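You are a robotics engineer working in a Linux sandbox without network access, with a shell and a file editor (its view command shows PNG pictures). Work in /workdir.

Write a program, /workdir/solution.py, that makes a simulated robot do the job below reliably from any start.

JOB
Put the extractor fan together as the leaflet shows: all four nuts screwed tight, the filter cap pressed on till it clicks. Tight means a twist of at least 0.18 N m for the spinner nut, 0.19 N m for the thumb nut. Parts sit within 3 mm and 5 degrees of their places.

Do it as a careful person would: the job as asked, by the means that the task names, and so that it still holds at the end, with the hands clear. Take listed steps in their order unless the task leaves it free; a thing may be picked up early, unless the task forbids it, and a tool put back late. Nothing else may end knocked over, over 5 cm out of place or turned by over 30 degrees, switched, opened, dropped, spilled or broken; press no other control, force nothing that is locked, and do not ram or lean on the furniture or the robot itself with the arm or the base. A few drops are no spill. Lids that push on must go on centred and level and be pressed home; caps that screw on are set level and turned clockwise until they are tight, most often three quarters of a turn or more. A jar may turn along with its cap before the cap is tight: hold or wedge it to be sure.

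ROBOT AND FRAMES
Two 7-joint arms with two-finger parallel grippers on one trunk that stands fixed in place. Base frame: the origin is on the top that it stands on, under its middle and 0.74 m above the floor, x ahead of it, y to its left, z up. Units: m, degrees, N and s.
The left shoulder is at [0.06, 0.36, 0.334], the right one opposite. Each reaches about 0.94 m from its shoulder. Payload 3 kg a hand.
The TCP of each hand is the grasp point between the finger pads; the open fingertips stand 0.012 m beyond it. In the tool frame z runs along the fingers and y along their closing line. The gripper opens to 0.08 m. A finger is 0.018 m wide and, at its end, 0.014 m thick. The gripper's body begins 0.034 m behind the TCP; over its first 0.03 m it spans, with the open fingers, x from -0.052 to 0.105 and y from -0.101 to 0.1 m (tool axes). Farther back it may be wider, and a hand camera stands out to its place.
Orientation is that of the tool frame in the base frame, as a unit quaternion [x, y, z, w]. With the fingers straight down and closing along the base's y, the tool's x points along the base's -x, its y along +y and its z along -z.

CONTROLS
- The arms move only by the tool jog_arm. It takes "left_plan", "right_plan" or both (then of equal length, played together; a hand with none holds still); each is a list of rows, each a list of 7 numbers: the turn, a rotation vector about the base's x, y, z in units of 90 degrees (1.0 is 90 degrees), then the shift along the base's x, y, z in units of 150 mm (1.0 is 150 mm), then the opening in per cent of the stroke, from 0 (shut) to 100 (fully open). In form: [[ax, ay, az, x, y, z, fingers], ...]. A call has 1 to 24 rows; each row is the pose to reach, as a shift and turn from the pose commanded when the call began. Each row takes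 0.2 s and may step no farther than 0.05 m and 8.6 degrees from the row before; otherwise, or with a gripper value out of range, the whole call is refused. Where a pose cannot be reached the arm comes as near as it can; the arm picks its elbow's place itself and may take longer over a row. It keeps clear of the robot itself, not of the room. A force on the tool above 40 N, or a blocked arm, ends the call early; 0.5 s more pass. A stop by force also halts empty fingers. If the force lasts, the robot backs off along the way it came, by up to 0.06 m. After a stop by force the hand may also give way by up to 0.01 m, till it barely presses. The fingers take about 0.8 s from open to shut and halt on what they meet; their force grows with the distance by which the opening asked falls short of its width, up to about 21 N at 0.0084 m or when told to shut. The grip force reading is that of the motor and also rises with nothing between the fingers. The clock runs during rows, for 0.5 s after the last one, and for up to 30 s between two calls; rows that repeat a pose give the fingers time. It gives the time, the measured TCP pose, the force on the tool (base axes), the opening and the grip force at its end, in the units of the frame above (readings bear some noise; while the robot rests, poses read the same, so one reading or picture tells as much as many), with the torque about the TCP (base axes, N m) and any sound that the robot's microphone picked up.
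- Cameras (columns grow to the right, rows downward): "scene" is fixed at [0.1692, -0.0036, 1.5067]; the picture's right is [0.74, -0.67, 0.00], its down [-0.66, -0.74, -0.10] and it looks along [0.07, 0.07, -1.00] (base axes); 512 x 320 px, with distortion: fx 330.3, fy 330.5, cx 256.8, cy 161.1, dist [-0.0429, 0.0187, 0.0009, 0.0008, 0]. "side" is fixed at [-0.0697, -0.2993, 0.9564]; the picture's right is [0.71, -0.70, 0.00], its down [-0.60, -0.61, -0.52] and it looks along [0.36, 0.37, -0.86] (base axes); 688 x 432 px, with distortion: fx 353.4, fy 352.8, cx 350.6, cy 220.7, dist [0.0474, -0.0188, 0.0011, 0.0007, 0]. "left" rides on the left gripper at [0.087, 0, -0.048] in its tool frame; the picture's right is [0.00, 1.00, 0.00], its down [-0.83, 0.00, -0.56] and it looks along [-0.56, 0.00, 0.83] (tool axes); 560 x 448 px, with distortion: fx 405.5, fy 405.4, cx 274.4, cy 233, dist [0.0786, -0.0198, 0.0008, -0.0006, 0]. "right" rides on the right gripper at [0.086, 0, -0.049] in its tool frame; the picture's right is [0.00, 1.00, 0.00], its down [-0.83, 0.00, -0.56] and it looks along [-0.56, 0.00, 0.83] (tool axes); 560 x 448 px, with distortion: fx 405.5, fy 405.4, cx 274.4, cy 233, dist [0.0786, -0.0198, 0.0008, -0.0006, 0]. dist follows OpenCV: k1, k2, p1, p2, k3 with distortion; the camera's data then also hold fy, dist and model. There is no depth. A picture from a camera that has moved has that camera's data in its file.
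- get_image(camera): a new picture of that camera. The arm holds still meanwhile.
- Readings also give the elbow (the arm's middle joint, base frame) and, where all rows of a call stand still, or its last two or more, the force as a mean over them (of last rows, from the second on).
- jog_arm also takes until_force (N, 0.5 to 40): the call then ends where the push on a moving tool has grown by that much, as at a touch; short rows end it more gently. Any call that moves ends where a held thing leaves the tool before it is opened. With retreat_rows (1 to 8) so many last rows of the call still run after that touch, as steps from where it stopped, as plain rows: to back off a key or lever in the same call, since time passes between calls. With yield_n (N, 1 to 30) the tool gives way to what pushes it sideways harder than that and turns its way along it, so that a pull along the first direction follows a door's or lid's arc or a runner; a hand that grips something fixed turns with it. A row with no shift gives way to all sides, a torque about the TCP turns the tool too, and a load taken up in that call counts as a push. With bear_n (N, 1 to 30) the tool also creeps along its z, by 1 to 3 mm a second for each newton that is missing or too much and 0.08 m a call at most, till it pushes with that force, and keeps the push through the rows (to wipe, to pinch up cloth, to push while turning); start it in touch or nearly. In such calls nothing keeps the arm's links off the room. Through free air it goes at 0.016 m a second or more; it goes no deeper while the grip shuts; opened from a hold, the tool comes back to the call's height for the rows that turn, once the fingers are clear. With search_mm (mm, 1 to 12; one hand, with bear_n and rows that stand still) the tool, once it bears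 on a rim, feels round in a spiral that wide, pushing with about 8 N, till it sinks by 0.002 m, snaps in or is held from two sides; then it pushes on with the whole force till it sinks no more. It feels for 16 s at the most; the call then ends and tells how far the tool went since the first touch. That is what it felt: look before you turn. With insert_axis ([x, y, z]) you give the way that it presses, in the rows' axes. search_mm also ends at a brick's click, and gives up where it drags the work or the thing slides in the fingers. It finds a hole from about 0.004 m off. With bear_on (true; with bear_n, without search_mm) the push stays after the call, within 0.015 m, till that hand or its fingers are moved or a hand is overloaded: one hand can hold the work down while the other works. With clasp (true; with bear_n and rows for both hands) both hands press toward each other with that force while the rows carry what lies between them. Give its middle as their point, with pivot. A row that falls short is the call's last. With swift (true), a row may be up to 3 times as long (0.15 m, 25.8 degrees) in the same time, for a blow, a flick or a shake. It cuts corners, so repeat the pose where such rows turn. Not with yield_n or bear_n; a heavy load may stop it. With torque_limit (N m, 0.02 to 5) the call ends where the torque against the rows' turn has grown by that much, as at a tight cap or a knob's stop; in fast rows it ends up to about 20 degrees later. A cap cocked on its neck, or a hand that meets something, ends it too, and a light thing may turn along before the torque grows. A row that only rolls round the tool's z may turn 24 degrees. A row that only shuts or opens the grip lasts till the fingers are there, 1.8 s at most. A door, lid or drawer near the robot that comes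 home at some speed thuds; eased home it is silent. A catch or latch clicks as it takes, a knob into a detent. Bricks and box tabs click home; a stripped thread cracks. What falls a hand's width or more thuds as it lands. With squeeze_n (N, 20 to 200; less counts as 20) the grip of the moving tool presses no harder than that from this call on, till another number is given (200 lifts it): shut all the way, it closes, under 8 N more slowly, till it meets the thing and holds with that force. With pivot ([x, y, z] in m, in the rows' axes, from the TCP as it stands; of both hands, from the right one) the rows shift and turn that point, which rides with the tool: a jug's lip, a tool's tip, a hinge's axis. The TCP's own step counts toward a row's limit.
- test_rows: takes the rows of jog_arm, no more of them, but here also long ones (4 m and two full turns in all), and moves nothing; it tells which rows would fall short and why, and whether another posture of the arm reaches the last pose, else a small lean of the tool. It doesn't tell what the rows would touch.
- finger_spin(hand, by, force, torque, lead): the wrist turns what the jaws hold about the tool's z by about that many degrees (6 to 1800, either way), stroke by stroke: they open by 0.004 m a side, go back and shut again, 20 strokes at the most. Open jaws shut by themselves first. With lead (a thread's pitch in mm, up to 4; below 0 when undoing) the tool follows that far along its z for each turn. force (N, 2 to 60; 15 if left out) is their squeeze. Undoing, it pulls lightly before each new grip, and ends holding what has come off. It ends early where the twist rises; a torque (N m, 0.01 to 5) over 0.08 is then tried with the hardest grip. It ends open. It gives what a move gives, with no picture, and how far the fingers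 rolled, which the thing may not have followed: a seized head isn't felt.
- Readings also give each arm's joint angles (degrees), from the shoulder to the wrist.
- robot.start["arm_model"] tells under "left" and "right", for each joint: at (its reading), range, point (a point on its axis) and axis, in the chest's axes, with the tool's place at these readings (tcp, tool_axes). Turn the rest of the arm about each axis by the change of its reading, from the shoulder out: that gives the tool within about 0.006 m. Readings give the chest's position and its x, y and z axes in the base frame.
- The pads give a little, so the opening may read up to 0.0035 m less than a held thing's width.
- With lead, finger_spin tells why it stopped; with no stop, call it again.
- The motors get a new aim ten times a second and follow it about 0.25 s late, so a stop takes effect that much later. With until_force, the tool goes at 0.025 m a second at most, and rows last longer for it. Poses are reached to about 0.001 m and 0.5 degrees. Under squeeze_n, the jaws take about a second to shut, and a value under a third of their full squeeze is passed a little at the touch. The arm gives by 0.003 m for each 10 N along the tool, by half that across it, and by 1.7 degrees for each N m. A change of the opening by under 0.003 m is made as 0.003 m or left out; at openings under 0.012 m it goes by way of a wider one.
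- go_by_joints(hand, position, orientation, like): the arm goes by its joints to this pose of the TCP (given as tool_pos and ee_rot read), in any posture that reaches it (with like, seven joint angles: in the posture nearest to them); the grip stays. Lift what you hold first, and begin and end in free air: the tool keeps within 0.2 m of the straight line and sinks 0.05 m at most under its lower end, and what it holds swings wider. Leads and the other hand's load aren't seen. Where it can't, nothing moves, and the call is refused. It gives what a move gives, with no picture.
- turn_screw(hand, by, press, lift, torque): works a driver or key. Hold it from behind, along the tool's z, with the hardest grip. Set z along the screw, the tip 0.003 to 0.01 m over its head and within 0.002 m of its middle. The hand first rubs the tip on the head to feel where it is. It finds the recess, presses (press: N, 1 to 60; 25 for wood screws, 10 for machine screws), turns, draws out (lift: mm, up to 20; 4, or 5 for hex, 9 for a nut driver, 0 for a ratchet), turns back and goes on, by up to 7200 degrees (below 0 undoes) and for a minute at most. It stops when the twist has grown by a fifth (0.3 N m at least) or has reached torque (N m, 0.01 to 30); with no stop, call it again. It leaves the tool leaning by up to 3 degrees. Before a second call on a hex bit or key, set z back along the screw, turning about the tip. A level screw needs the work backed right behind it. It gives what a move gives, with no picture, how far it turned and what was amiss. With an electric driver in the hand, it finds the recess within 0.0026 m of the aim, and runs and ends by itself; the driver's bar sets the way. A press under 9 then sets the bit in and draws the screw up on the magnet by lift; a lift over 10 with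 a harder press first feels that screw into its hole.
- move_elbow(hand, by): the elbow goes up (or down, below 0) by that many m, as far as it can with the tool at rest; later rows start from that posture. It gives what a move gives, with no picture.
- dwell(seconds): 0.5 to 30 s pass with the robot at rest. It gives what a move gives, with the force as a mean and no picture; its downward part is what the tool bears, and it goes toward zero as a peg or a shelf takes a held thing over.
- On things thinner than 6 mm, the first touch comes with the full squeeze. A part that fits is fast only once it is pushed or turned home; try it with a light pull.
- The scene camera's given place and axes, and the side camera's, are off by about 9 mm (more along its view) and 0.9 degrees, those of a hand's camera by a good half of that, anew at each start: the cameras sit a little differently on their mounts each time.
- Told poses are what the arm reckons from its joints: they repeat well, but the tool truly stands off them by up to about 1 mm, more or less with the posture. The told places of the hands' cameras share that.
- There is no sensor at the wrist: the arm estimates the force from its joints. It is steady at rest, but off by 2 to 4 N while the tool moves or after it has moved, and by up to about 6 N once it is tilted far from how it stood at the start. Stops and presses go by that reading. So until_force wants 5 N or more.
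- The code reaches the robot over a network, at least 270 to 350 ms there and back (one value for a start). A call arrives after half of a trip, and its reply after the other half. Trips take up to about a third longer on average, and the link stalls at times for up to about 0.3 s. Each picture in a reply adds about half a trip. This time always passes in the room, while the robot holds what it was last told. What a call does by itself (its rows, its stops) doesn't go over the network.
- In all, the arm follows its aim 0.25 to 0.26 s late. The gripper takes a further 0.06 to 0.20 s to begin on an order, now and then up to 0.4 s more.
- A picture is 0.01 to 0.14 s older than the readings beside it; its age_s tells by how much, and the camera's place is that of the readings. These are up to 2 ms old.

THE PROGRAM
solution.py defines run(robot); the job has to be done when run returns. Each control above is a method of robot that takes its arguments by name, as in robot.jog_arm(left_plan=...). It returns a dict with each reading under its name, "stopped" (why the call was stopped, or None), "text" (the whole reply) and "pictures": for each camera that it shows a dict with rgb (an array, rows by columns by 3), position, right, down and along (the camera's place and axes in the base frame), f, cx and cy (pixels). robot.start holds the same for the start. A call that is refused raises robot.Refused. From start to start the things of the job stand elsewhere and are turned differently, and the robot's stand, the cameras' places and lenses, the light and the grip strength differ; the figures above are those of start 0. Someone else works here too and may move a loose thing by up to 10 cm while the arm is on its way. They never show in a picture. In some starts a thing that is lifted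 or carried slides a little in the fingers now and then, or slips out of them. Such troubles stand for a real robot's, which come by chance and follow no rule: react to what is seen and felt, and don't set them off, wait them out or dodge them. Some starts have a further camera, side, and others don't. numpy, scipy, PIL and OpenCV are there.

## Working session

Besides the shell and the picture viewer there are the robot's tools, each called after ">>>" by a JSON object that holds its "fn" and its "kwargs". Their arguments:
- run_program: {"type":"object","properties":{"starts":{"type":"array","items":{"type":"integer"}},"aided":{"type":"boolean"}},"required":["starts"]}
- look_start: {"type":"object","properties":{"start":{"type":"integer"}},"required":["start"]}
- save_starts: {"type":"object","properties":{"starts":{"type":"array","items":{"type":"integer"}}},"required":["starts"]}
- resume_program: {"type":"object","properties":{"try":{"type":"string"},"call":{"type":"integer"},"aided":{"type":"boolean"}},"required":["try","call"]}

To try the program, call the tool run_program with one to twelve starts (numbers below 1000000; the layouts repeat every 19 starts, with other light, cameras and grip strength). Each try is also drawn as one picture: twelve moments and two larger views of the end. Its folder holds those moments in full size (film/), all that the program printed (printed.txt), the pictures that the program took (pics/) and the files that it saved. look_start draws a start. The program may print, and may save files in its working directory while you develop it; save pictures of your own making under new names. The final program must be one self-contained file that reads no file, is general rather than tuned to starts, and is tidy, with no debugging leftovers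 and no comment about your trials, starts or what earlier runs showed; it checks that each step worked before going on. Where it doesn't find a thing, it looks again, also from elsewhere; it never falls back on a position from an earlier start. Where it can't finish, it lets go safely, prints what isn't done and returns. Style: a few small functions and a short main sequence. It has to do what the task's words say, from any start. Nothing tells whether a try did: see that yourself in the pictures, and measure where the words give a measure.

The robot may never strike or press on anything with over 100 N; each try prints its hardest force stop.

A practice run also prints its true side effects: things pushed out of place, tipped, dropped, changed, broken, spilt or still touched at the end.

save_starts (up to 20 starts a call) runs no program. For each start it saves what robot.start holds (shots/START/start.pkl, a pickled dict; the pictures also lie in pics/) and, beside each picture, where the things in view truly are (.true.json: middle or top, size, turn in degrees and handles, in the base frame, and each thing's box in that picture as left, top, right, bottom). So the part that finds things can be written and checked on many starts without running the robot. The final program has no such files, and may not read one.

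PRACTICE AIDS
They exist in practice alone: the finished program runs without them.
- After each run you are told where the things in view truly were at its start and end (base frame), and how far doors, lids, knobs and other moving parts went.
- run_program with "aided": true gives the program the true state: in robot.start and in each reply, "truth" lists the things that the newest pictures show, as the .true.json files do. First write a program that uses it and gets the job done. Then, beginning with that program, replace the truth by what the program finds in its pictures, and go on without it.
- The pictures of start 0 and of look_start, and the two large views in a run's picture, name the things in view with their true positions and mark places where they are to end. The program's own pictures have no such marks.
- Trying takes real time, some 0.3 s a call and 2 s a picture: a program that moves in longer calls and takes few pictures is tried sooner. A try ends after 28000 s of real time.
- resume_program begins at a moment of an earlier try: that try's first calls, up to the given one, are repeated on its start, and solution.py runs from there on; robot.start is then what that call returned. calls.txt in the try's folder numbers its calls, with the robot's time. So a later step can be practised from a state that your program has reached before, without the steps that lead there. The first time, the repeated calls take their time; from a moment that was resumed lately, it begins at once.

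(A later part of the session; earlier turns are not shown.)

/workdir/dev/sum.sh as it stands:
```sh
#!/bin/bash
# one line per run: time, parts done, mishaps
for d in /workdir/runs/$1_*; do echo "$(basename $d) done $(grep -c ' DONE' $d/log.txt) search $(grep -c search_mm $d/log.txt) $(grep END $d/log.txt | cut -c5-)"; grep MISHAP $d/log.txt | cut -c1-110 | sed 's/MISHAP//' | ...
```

>>> {"fn": "run_program", "kwargs": {"starts": [42,43,44,45,46,47,48,49], "aided": true}}

```text
start 42: the program ran to its end; ended at 1641 s after 670 calls; force stops 0; side effects: vent nut is still touched; picture: runs/019_start42/film.png
truly, at the start (base frame, m): fan housing middle [0.305, 0.242, 0.042], turned -165.0 degrees; impeller middle [0.19, 0.01, 0.013], turned 170.0 degrees; rubber sleeve middle [0.402, 0.497, 0.01], turned 110.0 degrees; rubber sleeve middle [0.257, 0.442, 0.01], turned -88.0 degrees; rubber sleeve middle [0.433, 0.394, 0.01], turned 95.0 degrees; fan grille middle [0.238, 0.662, 0.015], turned -24.0 degrees; grease filter middle [0.18, -0.195, 0.009], turned 138.0 degrees; spinner nut middle [0.382, -0.196, 0.01], turned 89.0 degrees; thumb nut middle [0.307, -0.06, 0.008], turned -88.0 degrees; thumb nut middle [0.373, -0.015, 0.008], turned 42.0 degrees; thumb nut middle [0.314, -0.113, 0.008], turned 106.0 degrees; filter cap middle [0.52, 0.614, 0.009], turned -139.0 degrees; leaflet middle [0.6, 0.122, 0.133], turned -85.0 degrees
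truly, at the end (base frame, m): fan housing middle [0.37, 0.09, 0.042], turned -177.0 degrees; impeller middle [0.368, 0.091, 0.049], turned 149.0 degrees; rubber sleeve middle [0.374, 0.003, 0.056], turned 24.0 degrees; rubber sleeve middle [0.292, 0.13, 0.056], turned 164.0 degrees; rubber sleeve middle [0.443, 0.138, 0.056], turned 102.0 degrees; fan grille middle [0.371, 0.081, 0.081], turned -177.0 degrees; grease filter middle [0.18, -0.195, 0.009], turned 138.0 degrees; spinner nut middle [0.37, 0.09, 0.072], turned 107.0 degrees; thumb nut middle [0.444, 0.138, 0.079], turned -66.0 degrees; thumb nut middle [0.291, 0.13, 0.079], turned 72.0 degrees; thumb nut middle [0.413, -0.39, 0.469], turned 45.0 degrees; filter cap middle [0.52, 0.614, 0.009], turned -139.0 degrees; leaflet middle [0.624, -0.445, 0.133], turned -90.0 degrees
Trying again: the sleeve is not seen in its place
Trying again: the grille slipped out of the fingers
Trying again: the thumb nut does not get tight
Trying again: the thumb nut does not go on
Trying again: the thumb nut slipped out of the fingers
Trying again: the thumb nut does not go on
Trying again: the thumb nut does not go on
ne 905, in attempt
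    raise Mishap("five attempts failed")
<run_path>.Mishap: five attempts failed

start 43: the program ran to its end; ended at 1426 s after 591 calls; force stops 0; side effects: none; picture: runs/019_start43/film.png
truly, at the start (base frame, m): fan housing middle [0.312, 0.417, 0.042], turned -87.0 degrees; impeller middle [0.173, 0.185, 0.013], turned 93.0 degrees; rubber sleeve middle [0.284, 0.174, 0.01], turned -16.0 degrees; rubber sleeve middle [0.525, 0.677, 0.01], turned -117.0 degrees; rubber sleeve middle [0.444, 0.358, 0.01], turned 45.0 degrees; fan grille middle [0.307, 0.656, 0.015], turned 151.0 degrees; grease filter middle [0.179, -0.042, 0.009], turned 72.0 degrees; spinner nut middle [0.496, -0.075, 0.01], turned 82.0 degrees; thumb nut middle [0.36, 0.09, 0.008], turned 12.0 degrees; thumb nut middle [0.463, -0.017, 0.008], turned 63.0 degrees; thumb nut middle [0.429, -0.142, 0.008], turned 54.0 degrees; filter cap middle [0.522, 0.588, 0.009], turned -115.0 degrees; leaflet middle [0.598, 0.282, 0.133], turned -88.0 degrees; pot brush middle [0.335, -0.255, 0.041], turned 180.0 degrees; pump spring middle [0.25, -0.22, 0.013], turned 180.0 degrees
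truly, at the end (base frame, m): fan housing middle [0.353, 0.028, 0.042], turned 167.0 degrees; impeller middle [0.355, 0.029, 0.049], turned 37.0 degrees; rubber sleeve middle [0.333, -0.057, 0.056], turned -26.0 degrees; rubber sleeve middle [0.289, 0.089, 0.056], turned 152.0 degrees; rubber sleeve middle [0.437, 0.054, 0.056], turned -60.0 degrees; fan grille middle [0.347, 0.034, 0.081], turned 47.0 degrees; grease filter middle [0.354, 0.028, 0.079], turned 82.0 degrees; spinner nut middle [0.353, 0.028, 0.072], turned 9.0 degrees; thumb nut middle [0.332, -0.057, 0.079], turned -8.0 degrees; thumb nut middle [0.289, 0.089, 0.079], turned -132.0 degrees; thumb nut middle [0.437, 0.054, 0.079], turned 30.0 degrees; filter cap middle [0.522, 0.588, 0.009], turned -115.0 degrees; amber soap bottle middle [0.36, -0.45, 0.052], turned -94.0 degrees; leaflet middle [0.624, -0.345, 0.133], turned -90.0 degrees
Trying again: the thumb nut is not seen in its place
Trying again: the filter is not seen in its place
Trying again: the filter is not seen in its place
Trying again: the filter is not seen in its place
Trying again: the filter is not seen in its place
Trying again: the filter is not seen in its place
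ne 905, in attempt
    raise Mishap("five attempts failed")
<run_path>.Mishap: five attempts failed

start 44: the program ran to its end; ended at 1478 s after 592 calls; force stops 0; side effects: none; picture: runs/019_start44/film.png
truly, at the start (base frame, m): fan housing middle [0.299, 0.337, 0.042], turned 177.0 degrees; impeller middle [0.162, 0.114, 0.013], turned 94.0 degrees; rubber sleeve middle [0.44, 0.232, 0.01], turned -136.0 degrees; rubber sleeve middle [0.415, 0.149, 0.01], turned -68.0 degrees; rubber sleeve middle [0.468, 0.323, 0.01], turned 113.0 degrees; fan grille middle [0.321, 0.566, 0.015], turned 92.0 degrees; grease filter middle [0.35, -0.241, 0.009], turned -115.0 degrees; spinner nut middle [0.456, -0.051, 0.01], turned -63.0 degrees; thumb nut middle [0.373, 0.066, 0.008], turned -94.0 degrees; thumb nut middle [0.211, -0.026, 0.008], turned 166.0 degrees; thumb nut middle [0.292, 0.123, 0.008], turned 102.0 degrees; filter cap middle [0.587, 0.556, 0.009], turned -110.0 degrees; leaflet middle [0.611, 0.159, 0.133], turned -93.0 degrees
truly, at the end (base frame, m): fan housing middle [0.368, -0.05, 0.042], turned 147.0 degrees; impeller middle [0.368, -0.048, 0.049], turned 82.0 degrees; rubber sleeve middle [0.328, 0.028, 0.056], turned -57.0 degrees; rubber sleeve middle [0.456, -0.055, 0.056], turned -114.0 degrees; rubber sleeve middle [0.32, -0.124, 0.056], turned 25.0 degrees; fan grille middle [0.364, -0.041, 0.081], turned 27.0 degrees; grease filter middle [0.368, -0.048, 0.079], turned 25.0 degrees; spinner nut middle [0.368, -0.05, 0.072], turned -37.0 degrees; thumb nut middle [0.328, 0.029, 0.079], turned 130.0 degrees; thumb nut middle [0.456, -0.055, 0.079], turned 93.0 degrees; thumb nut middle [0.32,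 -0.124, 0.079], turned 61.0 degrees; filter cap middle [0.587, 0.556, 0.009], turned -110.0 degrees
Trying again: the thumb nut is not where it was
Trying again: the filter is not seen in its place
Trying again: the filter is not seen in its place
Trying again: the filter is not seen in its place
Trying again: the filter is not seen in its place
Trying again: the filter is not seen in its place
ne 905, in attempt
    raise Mishap("five attempts failed")
<run_path>.Mishap: five attempts failed

start 45: the program ran to its end; ended at 1329 s after 526 calls; force stops 0; side effects: none; picture: runs/019_start45/film.png
truly, at the start (base frame, m): fan housing middle [0.203, 0.17, 0.042], turned -88.0 degrees; impeller middle [0.179, -0.091, 0.013], turned -41.0 degrees; rubber sleeve middle [0.43, 0.224, 0.01], turned 98.0 degrees; rubber sleeve middle [0.467, 0.283, 0.01], turned -150.0 degrees; rubber sleeve middle [0.428, 0.4, 0.01], turned -90.0 degrees; fan grille middle [0.242, 0.465, 0.015], turned -159.0 degrees; grease filter middle [0.272, -0.319, 0.009], turned -174.0 degrees; spinner nut middle [0.421, 0.169, 0.01], turned -141.0 degrees; thumb nut middle [0.362, -0.181, 0.008], turned 112.0 degrees; thumb nut middle [0.458, -0.173, 0.008], turned 128.0 degrees; thumb nut middle [0.484, -0.31, 0.008], turned -160.0 degrees; filter cap middle [0.526, 0.444, 0.009], turned -94.0 degrees; leaflet middle [0.605, 0.031, 0.133], turned -94.0 degrees; leaflet middle [0.624, -0.545, 0.133], turned -90.0 degrees
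truly, at the end (base frame, m): fan housing middle [0.327, 0.016, 0.042], turned -114.0 degrees; impeller middle [0.328, 0.015, 0.049], turned -27.0 degrees; rubber sleeve middle [0.408, -0.02, 0.056], turned 81.0 degrees; rubber sleeve middle [0.318, 0.103, 0.056], turned 177.0 degrees; rubber sleeve middle [0.256, -0.036, 0.056], turned -170.0 degrees; fan grille middle [0.32, 0.01, 0.081], turned 126.0 degrees; grease filter middle [0.327, 0.016, 0.079], turned -154.0 degrees; spinner nut middle [0.327, 0.016, 0.072], turned -136.0 degrees; thumb nut middle [0.408, -0.02, 0.079], turned 121.0 degrees; thumb nut middle [0.318, 0.103, 0.079], turned -150.0 degrees; thumb nut middle [0.256, -0.036, 0.079], turned -70.0 degrees; filter cap middle [0.526, 0.444, 0.009], turned -94.0 degrees
Trying again: the thumb nut does not get tight
Trying again: no hand gets at the thumb nut
Trying again: the cap is not where it was

start 46: the program ran to its end; ended at 509 s after 235 calls; force stops 0; side effects: none; picture: runs/019_start46/film.png
truly, at the start (base frame, m): fan housing middle [0.361, 0.308, 0.042], turned -94.0 degrees; impeller middle [0.147, 0.095, 0.013], turned -174.0 degrees; rubber sleeve middle [0.461, 0.621, 0.01], turned -90.0 degrees; rubber sleeve middle [0.505, 0.644, 0.01], turned 45.0 degrees; rubber sleeve middle [0.421, 0.451, 0.01], turned -17.0 degrees; fan grille middle [0.11, 0.639, 0.015], turned 151.0 degrees; grease filter middle [0.188, -0.116, 0.009], turned 99.0 degrees; spinner nut middle [0.181, 0.28, 0.01], turned 48.0 degrees; thumb nut middle [0.342, 0.02, 0.008], turned 91.0 degrees; thumb nut middle [0.345, 0.144, 0.008], turned -113.0 degrees; thumb nut middle [0.467, 0.045, 0.008], turned -109.0 degrees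; filter cap middle [0.384, 0.637, 0.009], turned -97.0 degrees; leaflet middle [0.614, 0.246, 0.133], turned -90.0 degrees
truly, at the end (base frame, m): fan housing middle [0.391, -0.1, 0.042], turned -114.0 degrees; impeller middle [0.39, -0.099, 0.049], turned 107.0 degrees; rubber sleeve middle [0.461, 0.621, 0.01], turned -90.0 degrees; rubber sleeve middle [0.505, 0.644, 0.01], turned 45.0 degrees; rubber sleeve middle [0.421, 0.451, 0.01], turned -17.0 degrees; fan grille middle [0.11, 0.639, 0.015], turned 151.0 degrees; grease filter middle [0.188, -0.116, 0.009], turned 99.0 degrees; spinner nut middle [0.181, 0.28, 0.01], turned 48.0 degrees; thumb nut middle [0.328, 0.057, 0.008], turned 90.0 degrees; thumb nut middle [0.345, 0.144, 0.008], turned -113.0 degrees; thumb nut middle [0.467, 0.045, 0.008], turned -109.0 degrees; filter cap middle [0.384, 0.637, 0.009], turned -97.0 degrees; amber soap bottle middle [0.36, -0.45, 0.052], turned -94.0 degrees; leaflet middle [0.624, -0.345, 0.133], turned -90.0 degrees
Trying again: no hand gets at the spinner nut
Trying again: no hand gets at the spinner nut
Trying again: no hand gets at the spinner nut
Trying again: no hand gets at the spinner nut
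Trying again: no hand gets at the spinner nut
ne 905, in attempt
    raise Mishap("five attempts failed")
<run_path>.Mishap: five attempts failed

start 47: the program ran to its end; ended at 1415 s after 606 calls; force stops 0; side effects: none; picture: runs/019_start47/film.png
truly, at the start (base frame, m): fan housing middle [0.288, 0.33, 0.042], turned 3.0 degrees; impeller middle [0.175, 0.108, 0.013], turned 10.0 degrees; rubber sleeve middle [0.396, 0.121, 0.01], turned 127.0 degrees; rubber sleeve middle [0.438, 0.285, 0.01], turned 77.0 degrees; rubber sleeve middle [0.437, 0.186, 0.01], turned -138.0 degrees; fan grille middle [0.303, 0.648, 0.015], turned -169.0 degrees; grease filter middle [0.327, -0.189, 0.009], turned 159.0 degrees; spinner nut middle [0.463, 0.112, 0.01], turned -59.0 degrees; thumb nut middle [0.434, -0.007, 0.008], turned 74.0 degrees; thumb nut middle [0.307, 0.123, 0.008], turned 13.0 degrees; thumb nut middle [0.305, 0.04, 0.008], turned 28.0 degrees; filter cap middle [0.472, 0.58, 0.009], turned -97.0 degrees; leaflet middle [0.614, 0.243, 0.133], turned -93.0 degrees
truly, at the end (base frame, m): fan housing middle [0.4, -0.087, 0.042], turned -42.0 degrees; impeller middle [0.402, -0.088, 0.049], turned -23.0 degrees; rubber sleeve middle [0.458, -0.022, 0.056], turned 111.0 degrees; rubber sleeve middle [0.428, -0.17, 0.056], turned 2.0 degrees; rubber sleeve middle [0.314, -0.07, 0.056], turned -47.0 degrees; fan grille middle [0.391, -0.085, 0.081], turned 78.0 degrees; grease filter middle [0.4, -0.086, 0.079], turned 159.0 degrees; spinner nut middle [0.4, -0.087, 0.072], turned -17.0 degrees; thumb nut middle [0.314, -0.07, 0.079], turned 156.0 degrees; thumb nut middle [0.428, -0.171, 0.079], turned -15.0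 degrees; thumb nut middle [0.459, -0.021, 0.079], turned -10.0 degrees; filter cap middle [0.472, 0.58, 0.009], turned -97.0 degrees; leaflet middle [0.624, -0.445, 0.133], turned -90.0 degrees
Trying again: the thumb nut does not get tight
Trying again: the filter is not seen in its place
Trying again: the filter is not seen in its place
Trying again: the filter is not seen in its place
Trying again: the filter is not seen in its place
Trying again: the filter is not seen in its place
ne 905, in attempt
    raise Mishap("five attempts failed")
<run_path>.Mishap: five attempts failed

start 48: the program ran to its end; ended at 1336 s after 533 calls; force stops 0; side effects: none; picture: runs/019_start48/film.png
truly, at the start (base frame, m): fan housing middle [0.261, 0.313, 0.042], turned -74.0 degrees; impeller middle [0.218, 0.041, 0.013], turned 79.0 degrees; rubber sleeve middle [0.389, 0.12, 0.01], turned 162.0 degrees; rubber sleeve middle [0.244, 0.15, 0.01], turned -68.0 degrees; rubber sleeve middle [0.408, 0.321, 0.01], turned -177.0 degrees; fan grille middle [0.5, 0.636, 0.015], turned -122.0 degrees; grease filter middle [0.098, -0.159, 0.009], turned -75.0 degrees; spinner nut middle [0.487, -0.004, 0.01], turned -21.0 degrees; thumb nut middle [0.451, 0.197, 0.008], turned 28.0 degrees; thumb nut middle [0.368, 0.021, 0.008], turned 158.0 degrees; thumb nut middle [0.275, -0.253, 0.008], turned 175.0 degrees; filter cap middle [0.466, 0.336, 0.009], turned -82.0 degrees; leaflet middle [0.619, 0.182, 0.133], turned -89.0 degrees
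truly, at the end (base frame, m): fan housing middle [0.415, -0.147, 0.042], turned -119.0 degrees; impeller middle [0.417, -0.148, 0.049], turned -23.0 degrees; rubber sleeve middle [0.492, -0.19, 0.056], turned 70.0 degrees; rubber sleeve middle [0.413, -0.06, 0.056], turned -108.0 degrees; rubber sleeve middle [0.34, -0.194, 0.056], turned 82.0 degrees; fan grille middle [0.408, -0.151, 0.081], turned 121.0 degrees; grease filter middle [0.098, -0.159, 0.009], turned -75.0 degrees; spinner nut middle [0.415, -0.147, 0.072], turned 45.0 degrees; thumb nut middle [0.34, -0.193, 0.079], turned -84.0 degrees; thumb nut middle [0.413, -0.059, 0.079], turned 120.0 degrees; thumb nut middle [0.492, -0.189, 0.079], turned -163.0 degrees; filter cap middle [0.466, 0.336, 0.009], turned -82.0 degrees; leaflet middle [0.624, -0.445, 0.133], turned -90.0 degrees
Trying again: the impeller is not where it was
Trying again: the thumb nut does not get tight
Trying again: no hand gets at the thumb nut
Trying again: no hand gets at the thumb nut
Trying again: no hand gets at the thumb nut
Trying again: no hand gets at the thumb nut
ne 905, in attempt
    raise Mishap("five attempts failed")
<run_path>.Mishap: five attempts failed

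start 49: the program ran to its end; ended at 760 s after 336 calls; force stops 0; side effects: none; picture: runs/019_start49/film.png
truly, at the start (base frame, m): fan housing middle [0.321, 0.29, 0.042], turned 98.0 degrees; impeller middle [0.245, 0.084, 0.013], turned 176.0 degrees; rubber sleeve middle [0.361, 0.706, 0.01], turned 79.0 degrees; rubber sleeve middle [0.426, 0.584, 0.01], turned -19.0 degrees; rubber sleeve middle [0.394, 0.751, 0.01], turned -92.0 degrees; fan grille middle [0.265, 0.555, 0.015], turned 105.0 degrees; grease filter middle [0.344, -0.133, 0.009], turned -93.0 degrees; spinner nut middle [0.101, 0.079, 0.01], turned 27.0 degrees; thumb nut middle [0.498, -0.004, 0.008], turned -93.0 degrees; thumb nut middle [0.463, 0.097, 0.008], turned 134.0 degrees; thumb nut middle [0.586, -0.003, 0.008], turned 31.0 degrees; filter cap middle [0.542, 0.689, 0.009], turned -127.0 degrees; leaflet middle [0.618, 0.351, 0.133], turned -88.0 degrees
truly, at the end (base frame, m): fan housing middle [0.33, -0.002, 0.042], turned 77.0 degrees; impeller middle [0.328, -0.001, 0.049], turned 146.0 degrees; rubber sleeve middle [0.244, 0.018, 0.056], turned -94.0 degrees; rubber sleeve middle [0.389, 0.062, 0.056], turned -84.0 degrees; rubber sleeve middle [0.394, 0.751, 0.01], turned -92.0 degrees; fan grille middle [0.265, 0.555, 0.015], turned 105.0 degrees; grease filter middle [0.174, -0.109, 0.008], turned -83.0 degrees; spinner nut middle [0.33, -0.002, 0.072], turned -103.0 degrees; thumb nut middle [0.498, -0.004, 0.008], turned -93.0 degrees; thumb nut middle [0.463, 0.097, 0.008], turned 134.0 degrees; thumb nut middle [0.586, -0.003, 0.008], turned 31.0 degrees; filter cap middle [0.542, 0.689, 0.009], turned -127.0 degrees; amber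 soap bottle middle [0.36, -0.45, 0.052], turned -94.0 degrees; leaflet middle [0.624, -0.345, 0.133], turned -90.0 degrees
Trying again: no hand gets at the sleeve
Trying again: no hand gets at the sleeve
Trying again: no hand gets at the sleeve
Trying again: no hand gets at the sleeve
Trying again: no hand gets at the sleeve
ne 905, in attempt
    raise Mishap("five attempts failed")
<run_path>.Mishap: five attempts failed
```

```bash
cd /workdir; bash dev/sum.sh 019; ls runs | tail -5; wc -l src/*.py
```

```text
019_start42 done 7 search 15  1640.6 END real 2944 cpu 227
 270  562.7  the sleeve is not seen in its place
 309  664.7  the grille slipped out of the fingers
 457 1105.8  the thumb nut does not get tight
 511 1246.1  the thumb nut does not go on
 556 1335.6  the thumb nut slipped out of the fingers
 610 1479.6  the thumb nut does not go on
019_start43 done 9 search 4  1425.7 END real 2274 cpu 177
 385  921.3  the thumb nut is not seen in its place
 494 1196.5  the filter is not seen in its place
 590 1417.4  five attempts failed
019_start44 done 9 search 4  1477.8 END real 2373 cpu 201
  56  160.9  the thumb nut is not where it was
 490 1230.1  the filter is not seen in its place
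 590 1467.5  five attempts failed
019_start45 done 11 search 5  1328.7 END real 2298 cpu 130
 318  747.1  the thumb nut does not get tight
 354  860.4  no hand gets at the thumb nut
 501 1272.2  the cap is not where it was
019_start46 done 1 search 0   507.6 END real 713 cpu 152
 114  237.1  no hand gets at the spinner nut
 235  507.6  five attempts failed
019_start47 done 9 search 3  1414.9 END real 2231 cpu 181
  82  191.8  no hand gets at the thumb nut
 387  890.6  the thumb nut does not get tight
 499 1181.1  the filter is not seen in its place
 604 1405.6  five attempts failed
019_start48 done 8 search 3  1335.6 END real 2160 cpu 180
  75  191.1  the impeller is not where it was
 426 1094.7  the thumb nut does not get tight
 453 1154.3  no hand gets at the thumb nut
 531 1326.0  five attempts failed
019_start49 done 4 search 2   760.1 END real 1044 cpu 175
 230  495.2  no hand gets at the sleeve
 334  751.5  five attempts failed
019_start45
019_start46
019_start47
019_start48
019_start49
   44 src/a_head.py
  206 src/b_see.py
   95 src/c_find.py
   53 src/d_room.py
  156 src/e_arm.py
  364 src/f_job.py
  918 total
```

```bash
cd /workdir; cat src/a_head.py src/b_see.py src/c_find.py
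```

```text
"""Puts the extractor fan together as its leaflet shows, with two arms and their hand cameras."""
from collections import namedtuple
from contextlib import suppress
from copy import deepcopy
from functools import partial
from itertools import product

import cv2
import numpy as np
from scipy import ndimage
from scipy.optimize import least_squares
from scipy.spatial.transform import Rotation

# A part is a set of upright tubes: (distance from its axis, inner radius, outer radius, bottom, top, bevel).
# A tube off the axis stands there three times, 120 degrees apart. `edged` tubes have edges to measure
# by and `bulk` tubes only take up room. `spokes` are (number, half width, from, to, top). The fingers
# take a part at height `grip`, `width` apart. It goes over a pin that ends at height `pin` and belongs
# at height `seat`. The parts are listed in the leaflet's order.
Kind = namedtuple("Kind", "count grip width pin seat edged bulk spokes", defaults=([], (0, 0, 0, 0, 0)))
Tube = namedtuple("Tube", "x y inner outer bottom top bevel", defaults=[0])
STUD_RING = 0.088
KINDS = {
    "housing": Kind(1, .065, .006, 0, 0,
                    [(0, .078, .0978, 0, .046, .0012), (0, 0, .028, .002, .0286), (0, 0, .009, .030, .0355),
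                     (0, 0, .003, .036, .073), (STUD_RING, 0, .003, .046, .082)], [], (3, .006, .03, .074, .01)),
    "impeller": Kind(1, .028, .040, .073, .036, [(0, .0034, .020, .0105, .026)], [(0, .021, .070, 0, .013)]),
    "spinner nut": Kind(1, .018, .027, .073, .062, [(0, 0, .0139, .0015, .019, .0043)]),
    "sleeve": Kind(3, .019, .017, .083, .046, [(0, .0033, .0089, .0018, .020)]),
    "grille": Kind(1, .024, .040, .083, .066,
                   [(0, .074, .080, 0, .0045), (0, 0, .020, .004, .030), (STUD_RING, .0036, .011, 0, .0045),
                    (0, .0625, .0655, 0, .004), (0, .0465, .0495, 0, .004), (0, .0325, .0355, 0, .004)],
                   [], (6, .0018, .023, .072, .004)),
    "thumb nut": Kind(3, .016, .025, .083, .071, [(0, .003, .0124, .006, .016)]),
    "filter": Kind(1, .021, .049, .096, .0705, [(0, .0655, .069, 0, .005), (0, .0205, .025, .005, .017)],
                   [(0, .026, .065, 0, .004)]),
    "cap": Kind(1, .015, .049, .096, .088, [(0, 0, .025, 0, .015)]),
}

CELL = 0.002
TABLE = np.moveaxis(np.mgrid[0:0.74:CELL, -0.70:0.96:CELL], 0, -1).astype(np.float32)


class Mishap(Exception):
    """A step did not go as it should."""


# ---------------------------------------------------------------- parts and pictures

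def polar(radius, angle):
    return np.stack([radius * np.cos(angle), radius * np.sin(angle)], -1)


def lift(xy, z):
    xy = np.asarray(xy)
    return np.concatenate([xy[..., :2], np.broadcast_to(z, xy.shape[:-1])[..., None]], -1)


def spread(tubes):
    return [Tube(*polar(ring, angle), *rest) for ring, *rest in tubes
            for angle in np.radians([0, 120, 240] if ring else [0])]


class Thing:
    """A part and its pose: x, y, z of the middle of its foot, tilt about x and y, turn about z."""

    def __init__(self, name, pose):
        self.name, self.kind = name, KINDS[name]
        self.pose = np.r_[pose, np.zeros(6 - len(pose))]
        self.edged = spread(self.kind.edged)
        self.tubes = self.edged + spread(self.kind.bulk)
        self.radius = max(np.hypot(tube.x, tube.y) + tube.outer for tube in self.tubes)
        self.keyed = self.kind.spokes[0] > 0

    @property
    def xy(self):
        return self.pose[:2]

    @property
    def rotation(self):
        return Rotation.from_rotvec([*self.pose[3:5], 0]) * Rotation.from_rotvec([0, 0, self.pose[5]])

    def to_base(self, points):
        return self.rotation.apply(points) + self.pose[:3]

    def from_base(self, points):
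        return self.rotation.inv().apply(points - self.pose[:3])

    def move_to(self, other):
        """Takes the other's place, and of its three like turns the one nearest to its own."""
        self.pose[:2] = other.xy
        self.pose[5] += (other.pose[5] - self.pose[5] + np.pi / 3) % (2 * np.pi / 3) - np.pi / 3

    def seat_for(self, name, place):
        """A part of that name as it belongs on this housing; `place` numbers the studs."""
        kind = KINDS[name]
        spot = polar(STUD_RING if kind.count == 3 else 0, np.radians(120 * place))
        return Thing(name, [*self.to_base([*spot, kind.seat]), 0, 0, self.pose[5]])

    def take_in(self, part):
        """Makes the room that the part takes up a piece of this thing."""
        x, y, z = self.from_base(part.pose[:3])
        self.tubes += [tube._replace(x=tube.x + x, y=tube.y + y, bottom=tube.bottom + z, top=tube.top + z)
                       for tube in part.tubes]

    def edges(self, eye):
        """Points and tangents, in the part's frame, of its rims, its spokes and its outline seen from eye."""
        eye = self.from_base(eye)
        points, tangents = [], []
        for x, y, inner, outer, bottom, top, bevel in self.edged:
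            step = np.linalg.norm(eye - [x, y, top]) / 120
            for radius, z in {(outer - bevel, top), (outer, top - bevel), (outer, bottom), (inner, top), (inner, bottom)}:
                angle = np.linspace(0, 2 * np.pi, min(int(2 * np.pi * radius / step), 150), endpoint=False)
                points.append(lift([x, y] + polar(radius, angle), z))
                tangents.append(lift(polar(1, angle + np.pi / 2), 0))
            distance = np.hypot(eye[0] - x, eye[1] - y)
            if distance > outer:
                z = np.arange(bottom + step, top - bevel - step / 2, step / 2)
                for side in (-1, 1):
                    angle = np.arctan2(eye[1] - y, eye[0] - x) + side * np.arccos(outer / distance)
                    points.append(lift([x, y] + polar(outer, angle + 0 * z), z))
                    tangents.append(np.tile([0, 0, 1], (len(z), 1)))
        number, half, start, end, top = self.kind.spokes
        for angle, side in product(np.linspace(0, 2 * np.pi, number, endpoint=False), (-half, half)):
            points.append(lift(polar(np.linspace(start, end, 16), angle) + polar(side, angle + np.pi / 2), top))
            tangents.append(lift(polar(np.ones(16), angle), 0))
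        return np.vstack(points), np.vstack(tangents)

    def hides(self, points, eye):
        """Which of these points (base frame) lie behind this part."""
        points, eye = self.from_base(points), self.from_base(eye)
        hidden = np.zeros(len(points), bool)
        for x, y, inner, outer, bottom, top, bevel in self.tubes:
            heights = np.linspace(bottom, top, 2 + int(1.5 * (top - bottom) / (outer - inner)))[:, None]
            share = (heights - points[:, 2]) / (eye[2] - points[:, 2])
            rho = np.linalg.norm(points[:, :2] + share[..., None] * (eye - points)[:, :2] - [x, y], axis=-1)
            within = (rho < outer - bevel * (heights == top) - 0.0002) & ((rho > inner + 0.0002) | (inner == 0))
            hidden |= (within & (share > 0.002)).any(0)
        return hidden


def axes_of(shot):
    return Rotation.from_matrix(np.transpose([shot["right"], shot["down"], shot["along"]]))


class Camera:
    """A hand camera: where the tool is in its frame, the error of its mount and its tint of the wooden top."""

    def __init__(self, shot, tcp, tool):
        self.tcp = axes_of(shot).inv().apply(tcp - shot["position"])
        self.tool = axes_of(shot).inv() * tool
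        self.error = np.zeros(6)
        self.wood = 0.0


class View:
    """One picture of a hand camera."""

    def __init__(self, camera, shot, opening):
        self.camera, self.shot = camera, shot
        self.told = axes_of(shot)
        self.tcp = shot["position"] + self.told.apply(camera.tcp)
        self.tool = self.told * camera.tool
        rgb = np.asarray(shot["rgb"], np.float32)
        self.image = cv2.GaussianBlur(np.sqrt(rgb), (0, 0), 0.7)
        logs = np.log(cv2.GaussianBlur(rgb, (0, 0), 1.0) + 8)
        self.tint, self.light = logs[..., 2] - logs[..., 0], logs.mean(-1)
        self.clear = np.zeros(rgb.shape[:2], np.uint8)
        self.clear[3:-3, 3:-3] = 1
        for side in (-1, 1):
            finger = [(x, side * (opening / 2 + y), z) for x in (-.012, .012)
                      for y, z in ((-.001, .014), (.017, .014), (-.001, -.02), (.035, -.02))]
            outline = cv2.convexHull(self.project(self.tcp + self.tool.apply(finger)).astype(np.int32))
            cv2.fillConvexPoly(self.clear, outline, 0)

    @property
    def eye(self):
        return self.shot["position"] + self.told.apply(self.camera.error[:3])

    def project(self, points):
        axes = (self.told * Rotation.from_rotvec(self.camera.error[3:])).as_matrix()
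        local = (points - self.eye) @ axes
        x, y = np.moveaxis(np.clip(local[..., :2] / np.maximum(local[..., 2:], 1e-3), -1.3, 1.3), -1, 0)
        (k1, k2, p1, p2, _), r2, shot = self.shot["dist"], x * x + y * y, self.shot
        gain = 1 + k1 * r2 + k2 * r2 * r2
        return np.stack([(x * gain + 2 * p1 * x * y + p2 * (r2 + 2 * x * x)) * shot["f"] + shot["cx"],
                         (y * gain + 2 * p2 * x * y + p1 * (r2 + 2 * y * y)) * shot["fy"] + shot["cy"]], -1)

    @staticmethod
    def sample(image, pixels):
        return cv2.remap(image, pixels.astype(np.float32), None, cv2.INTER_LINEAR, borderMode=cv2.BORDER_REPLICATE)

    def from_above(self, z):
        """Tint against the wood, brightness and visibility of the level at height z, cell by cell."""
        pixels = self.project(lift(TABLE, z))
        return (self.sample(self.tint, pixels) - self.camera.wood, self.sample(self.light, pixels),
                self.sample(self.clear, pixels).astype(np.float32))

    def match(self, thing, reach, blockers=()):
        """For the thing's visible edge points: the points, their normals in the picture, and the
        offset and strength of the edge that the picture shows within reach pixels."""
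        local, tangents = thing.edges(self.eye)
        points = thing.to_base(local)
        pixels = self.project(points)
        along = self.project(thing.to_base(local + tangents * 1e-3)) - pixels
        keep = (self.sample(self.clear, pixels[None])[0] > 0) & (np.linalg.norm(along, axis=1) > 0.15)
        for other in (thing, *blockers):
            keep &= ~other.hides(points, self.eye)
        if not keep.any():
            return local[:0], pixels[:0], np.zeros(0), np.zeros(0)
        along = along[keep] / np.linalg.norm(along[keep], axis=1, keepdims=True)
        normals, steps = along[:, ::-1] * [1, -1], np.arange(-reach - 1, reach + 1.1, 0.5)
        line = pixels[keep, None] + steps[:, None] * normals[:, None]
        profile = sum(self.sample(self.image, line + k * along[:, None]) for k in (-1.5, 0, 1.5)) / 3
        slope = np.linalg.norm(profile[:, 2:] - profile[:, :-2], axis=2)
        left, mid, right, steps = slope[:, :-2], slope[:, 1:-1], slope[:, 2:], steps[2:-2]
        score = np.sqrt(mid) * (mid >= left) * (mid > right) * np.exp(-(steps / reach) ** 2)
        best = np.arange(len(mid)), score.argmax(1)
        offset = steps[best[1]] + (left - right)[best] / 4 / np.minimum((left + right - 2 * mid)[best], -1e-6)
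        strength = np.clip((mid[best] - 0.2) / 0.6, 0, 1) * (score[best] > 0)
        return local[keep], normals, np.clip(offset, -reach, reach), strength


def support(thing, views, blockers=(), reach=1.5):
    """How much of the thing's outline the pictures show where its pose puts it, from 0 to 1."""
    found = [view.match(thing, reach, blockers)[2:] for view in views]
    offset, strength = map(np.concatenate, zip(*found))
    return (strength * np.exp(-(offset / (0.7 * reach)) ** 2)).sum() / (len(offset) + 5)


def refine(thing, views, slack, blockers=(), reach=6):
    """Moves the thing's pose onto its edges in the pictures; slack is the play of each of its six numbers."""
    prior, slack = thing.pose.copy(), np.maximum(slack, 1e-7)
    for reach in (reach, reach, (reach + 1) // 2 + 0.5, 2, 1.5):
        pose, rows = thing.pose.copy(), []
        for view in views:
            local, normals, offset, strength = view.match(thing, reach, blockers)
            shifted = []
            for nudge in np.eye(7, 6, -1) * 1e-4:
                thing.pose = pose + nudge
                shifted.append((view.project(thing.to_base(local)) * normals).sum(1))
            thing.pose = pose
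            rows.append(np.column_stack([*((s - shifted[0]) / 1e-4 for s in shifted[1:]), offset, strength]))
        rows, change = np.vstack(rows), np.zeros(6)
        slopes, offset, strength = rows[:, :6], rows[:, 6], rows[:, 7]
        for scale in (reach, reach / 2, reach / 3, reach / 4):
            weighted = slopes.T * strength / (1 + ((offset - slopes @ change) / scale) ** 2)
            change = np.linalg.solve(weighted @ slopes + np.diag(slack ** -2.0),
                                     weighted @ offset + (prior - pose) / slack ** 2)
        thing.pose = pose + change
    return support(thing, views, blockers)


# ---------------------------------------------------------------- finding parts

def band(image, inner, outer):
    """The mean of a table map over a ring round each cell."""
    size = int(outer / CELL) + 2
    rho = np.hypot(*np.mgrid[-size:size + 1, -size:size + 1]) * CELL
    ring = np.clip(np.minimum(outer - rho, rho - inner + (inner == 0)) / CELL + 0.5, 0, 1)
    return cv2.filter2D(image, -1, (ring / ring.sum()).astype(np.float32))


def likeness(view, name):
    """A table map of how much each place looks like the middle of such a part."""
    _, _, outer, _, top, *_ = KINDS[name].edged[0]
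    tint, light, clear = view.from_above(top * {"sleeve": 0.5, "spinner nut": 0.75}.get(name, 1))
    grey = np.clip(tint / 0.3 - 0.3, 0, 1)

    def mean(image, near, far):
        return band(image * clear, near, far) / np.maximum(band(clear, near, far), 0.01)

    if name == "impeller":
        blue = np.clip(tint / 0.3 - 2.7, 0, 1)
        tests = [mean(blue, 0, .02), (mean(blue, .055, .068) - mean(blue, .072, .085)) / 0.45,
                 0.6 + mean(light, .007, .012) - mean(light, 0, .003)]
    elif name == "housing":
        tests = [mean(grey, .080, .096) - 0.7 * mean(grey, .100, .112), 1]
    elif name == "grille":
        tests = [mean(grey, 0, .010), (mean(grey, .074, .079) - mean(grey, .082, .088)) / 0.65,
                 2 - 2 * np.abs(mean(grey, .03, .072) - 0.4) / 0.6]
    elif name == "filter":
        tests = [mean(grey, .030, .068) - mean(grey, .071, .082), 2 - 2 * mean(grey, 0, .012)]
    else:
        face = mean(light, .005, outer - .002)
        hole, dark = face - mean(light, 0, .002), mean(light, outer + .008, outer + .016) - face
        tests = [mean(grey, outer / 2, outer - .001) - mean(grey, outer + .002, outer + .008)]
        tests += {"thumb nut": [hole / 0.3, 2 - dark / 0.6], "sleeve": [dark / 0.7],
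                  "spinner nut": [1.6 - np.abs(hole) / 0.2, 3 - dark / 0.4],
                  "cap": [1.6 - np.abs(hole) / 0.2, 1.5 - dark / 0.3]}[name]
    seen = band(clear, 0, outer + .006) > (0.6 if outer > 0.05 else 0.9)
    return tests[0] * np.prod([np.clip(test, 0, 1) for test in tests[1:]], axis=0) * seen


def sightings(views, name):
    """Pairs of a score and a part of this kind that the pictures seem to show on the table, the best first."""
    maps = np.array([likeness(view, name) for view in views])
    best, found = maps.max(0), []
    peaks = np.argwhere((best > 0.4) & (best == ndimage.maximum_filter(best, 21)))
    for cell in sorted(map(tuple, peaks), key=lambda cell: -best[cell])[:10]:
        showing = [view for view, scores in zip(views, maps) if scores[cell] > 0.6 * best[cell]]
        thing = Thing(name, TABLE[cell])
        refine(thing, showing, [.004, .004, 0, 0, 0, 0])
        if thing.keyed:
            turned = [Thing(name, [*thing.pose[:5], turn]) for turn in np.radians(np.arange(0, 120, 2))]
            thing = max(turned, key=lambda other: support(other, showing, reach=3))
        found.append((best[cell] * refine(thing, showing, [.002, .002, 0, 0, 0, .03], reach=3), thing))
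    return sorted(found, key=lambda pair: -pair[0])


def apart(thing, others, gap=0.0):
    return all(np.linalg.norm(thing.xy - other.xy) > thing.radius + other.radius + gap for other in others)


def identify(views, names):
    """The parts on the table that best fit the pictures: at most one for each of the names."""
    pairs = [pair for name in dict.fromkeys(names) for pair in sightings(views, name)]
    wanted, things = list(names), []
    for score, thing in sorted(pairs, key=lambda pair: -pair[0]):
        if score > 0.25 and thing.name in wanted and apart(thing, things, -0.02):
            wanted.remove(thing.name)
            things.append(thing)
    return things


def calibrate(camera, views, marks):
    """Finds the error of the camera's mount with which its pictures agree about where the marks are."""
    names, places = [mark.name for mark in marks], np.array([mark.xy for mark in marks])
    for reach in (0.03, 0.004):
        seen = []
        for view in views:
            for thing in identify([view], names):
                misses = np.linalg.norm(places - thing.xy, axis=1) + (np.array(names) != thing.name)
                if misses.min() < reach:
                    top = thing.edged[0].top
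                    seen.append((view, misses.argmin(), top, view.project(lift(thing.xy, top))))
        if len(seen) < len(views):
            raise Mishap("too few parts in sight to calibrate a camera by")

        def misfit(guess):
            camera.error, spots = guess[:6], guess[6:].reshape(-1, 2)
            pixels = [view.project(lift(spots[k], top)) - pixel for view, k, top, pixel in seen]
            return np.r_[np.ravel(pixels), camera.error / 0.03, (spots - places).ravel() / 0.03]

        best = least_squares(misfit, np.r_[camera.error, places.ravel()], loss="soft_l1", f_scale=0.5, x_scale=1e-3).x
        camera.error, places = best[:6], best[6:].reshape(-1, 2)
```

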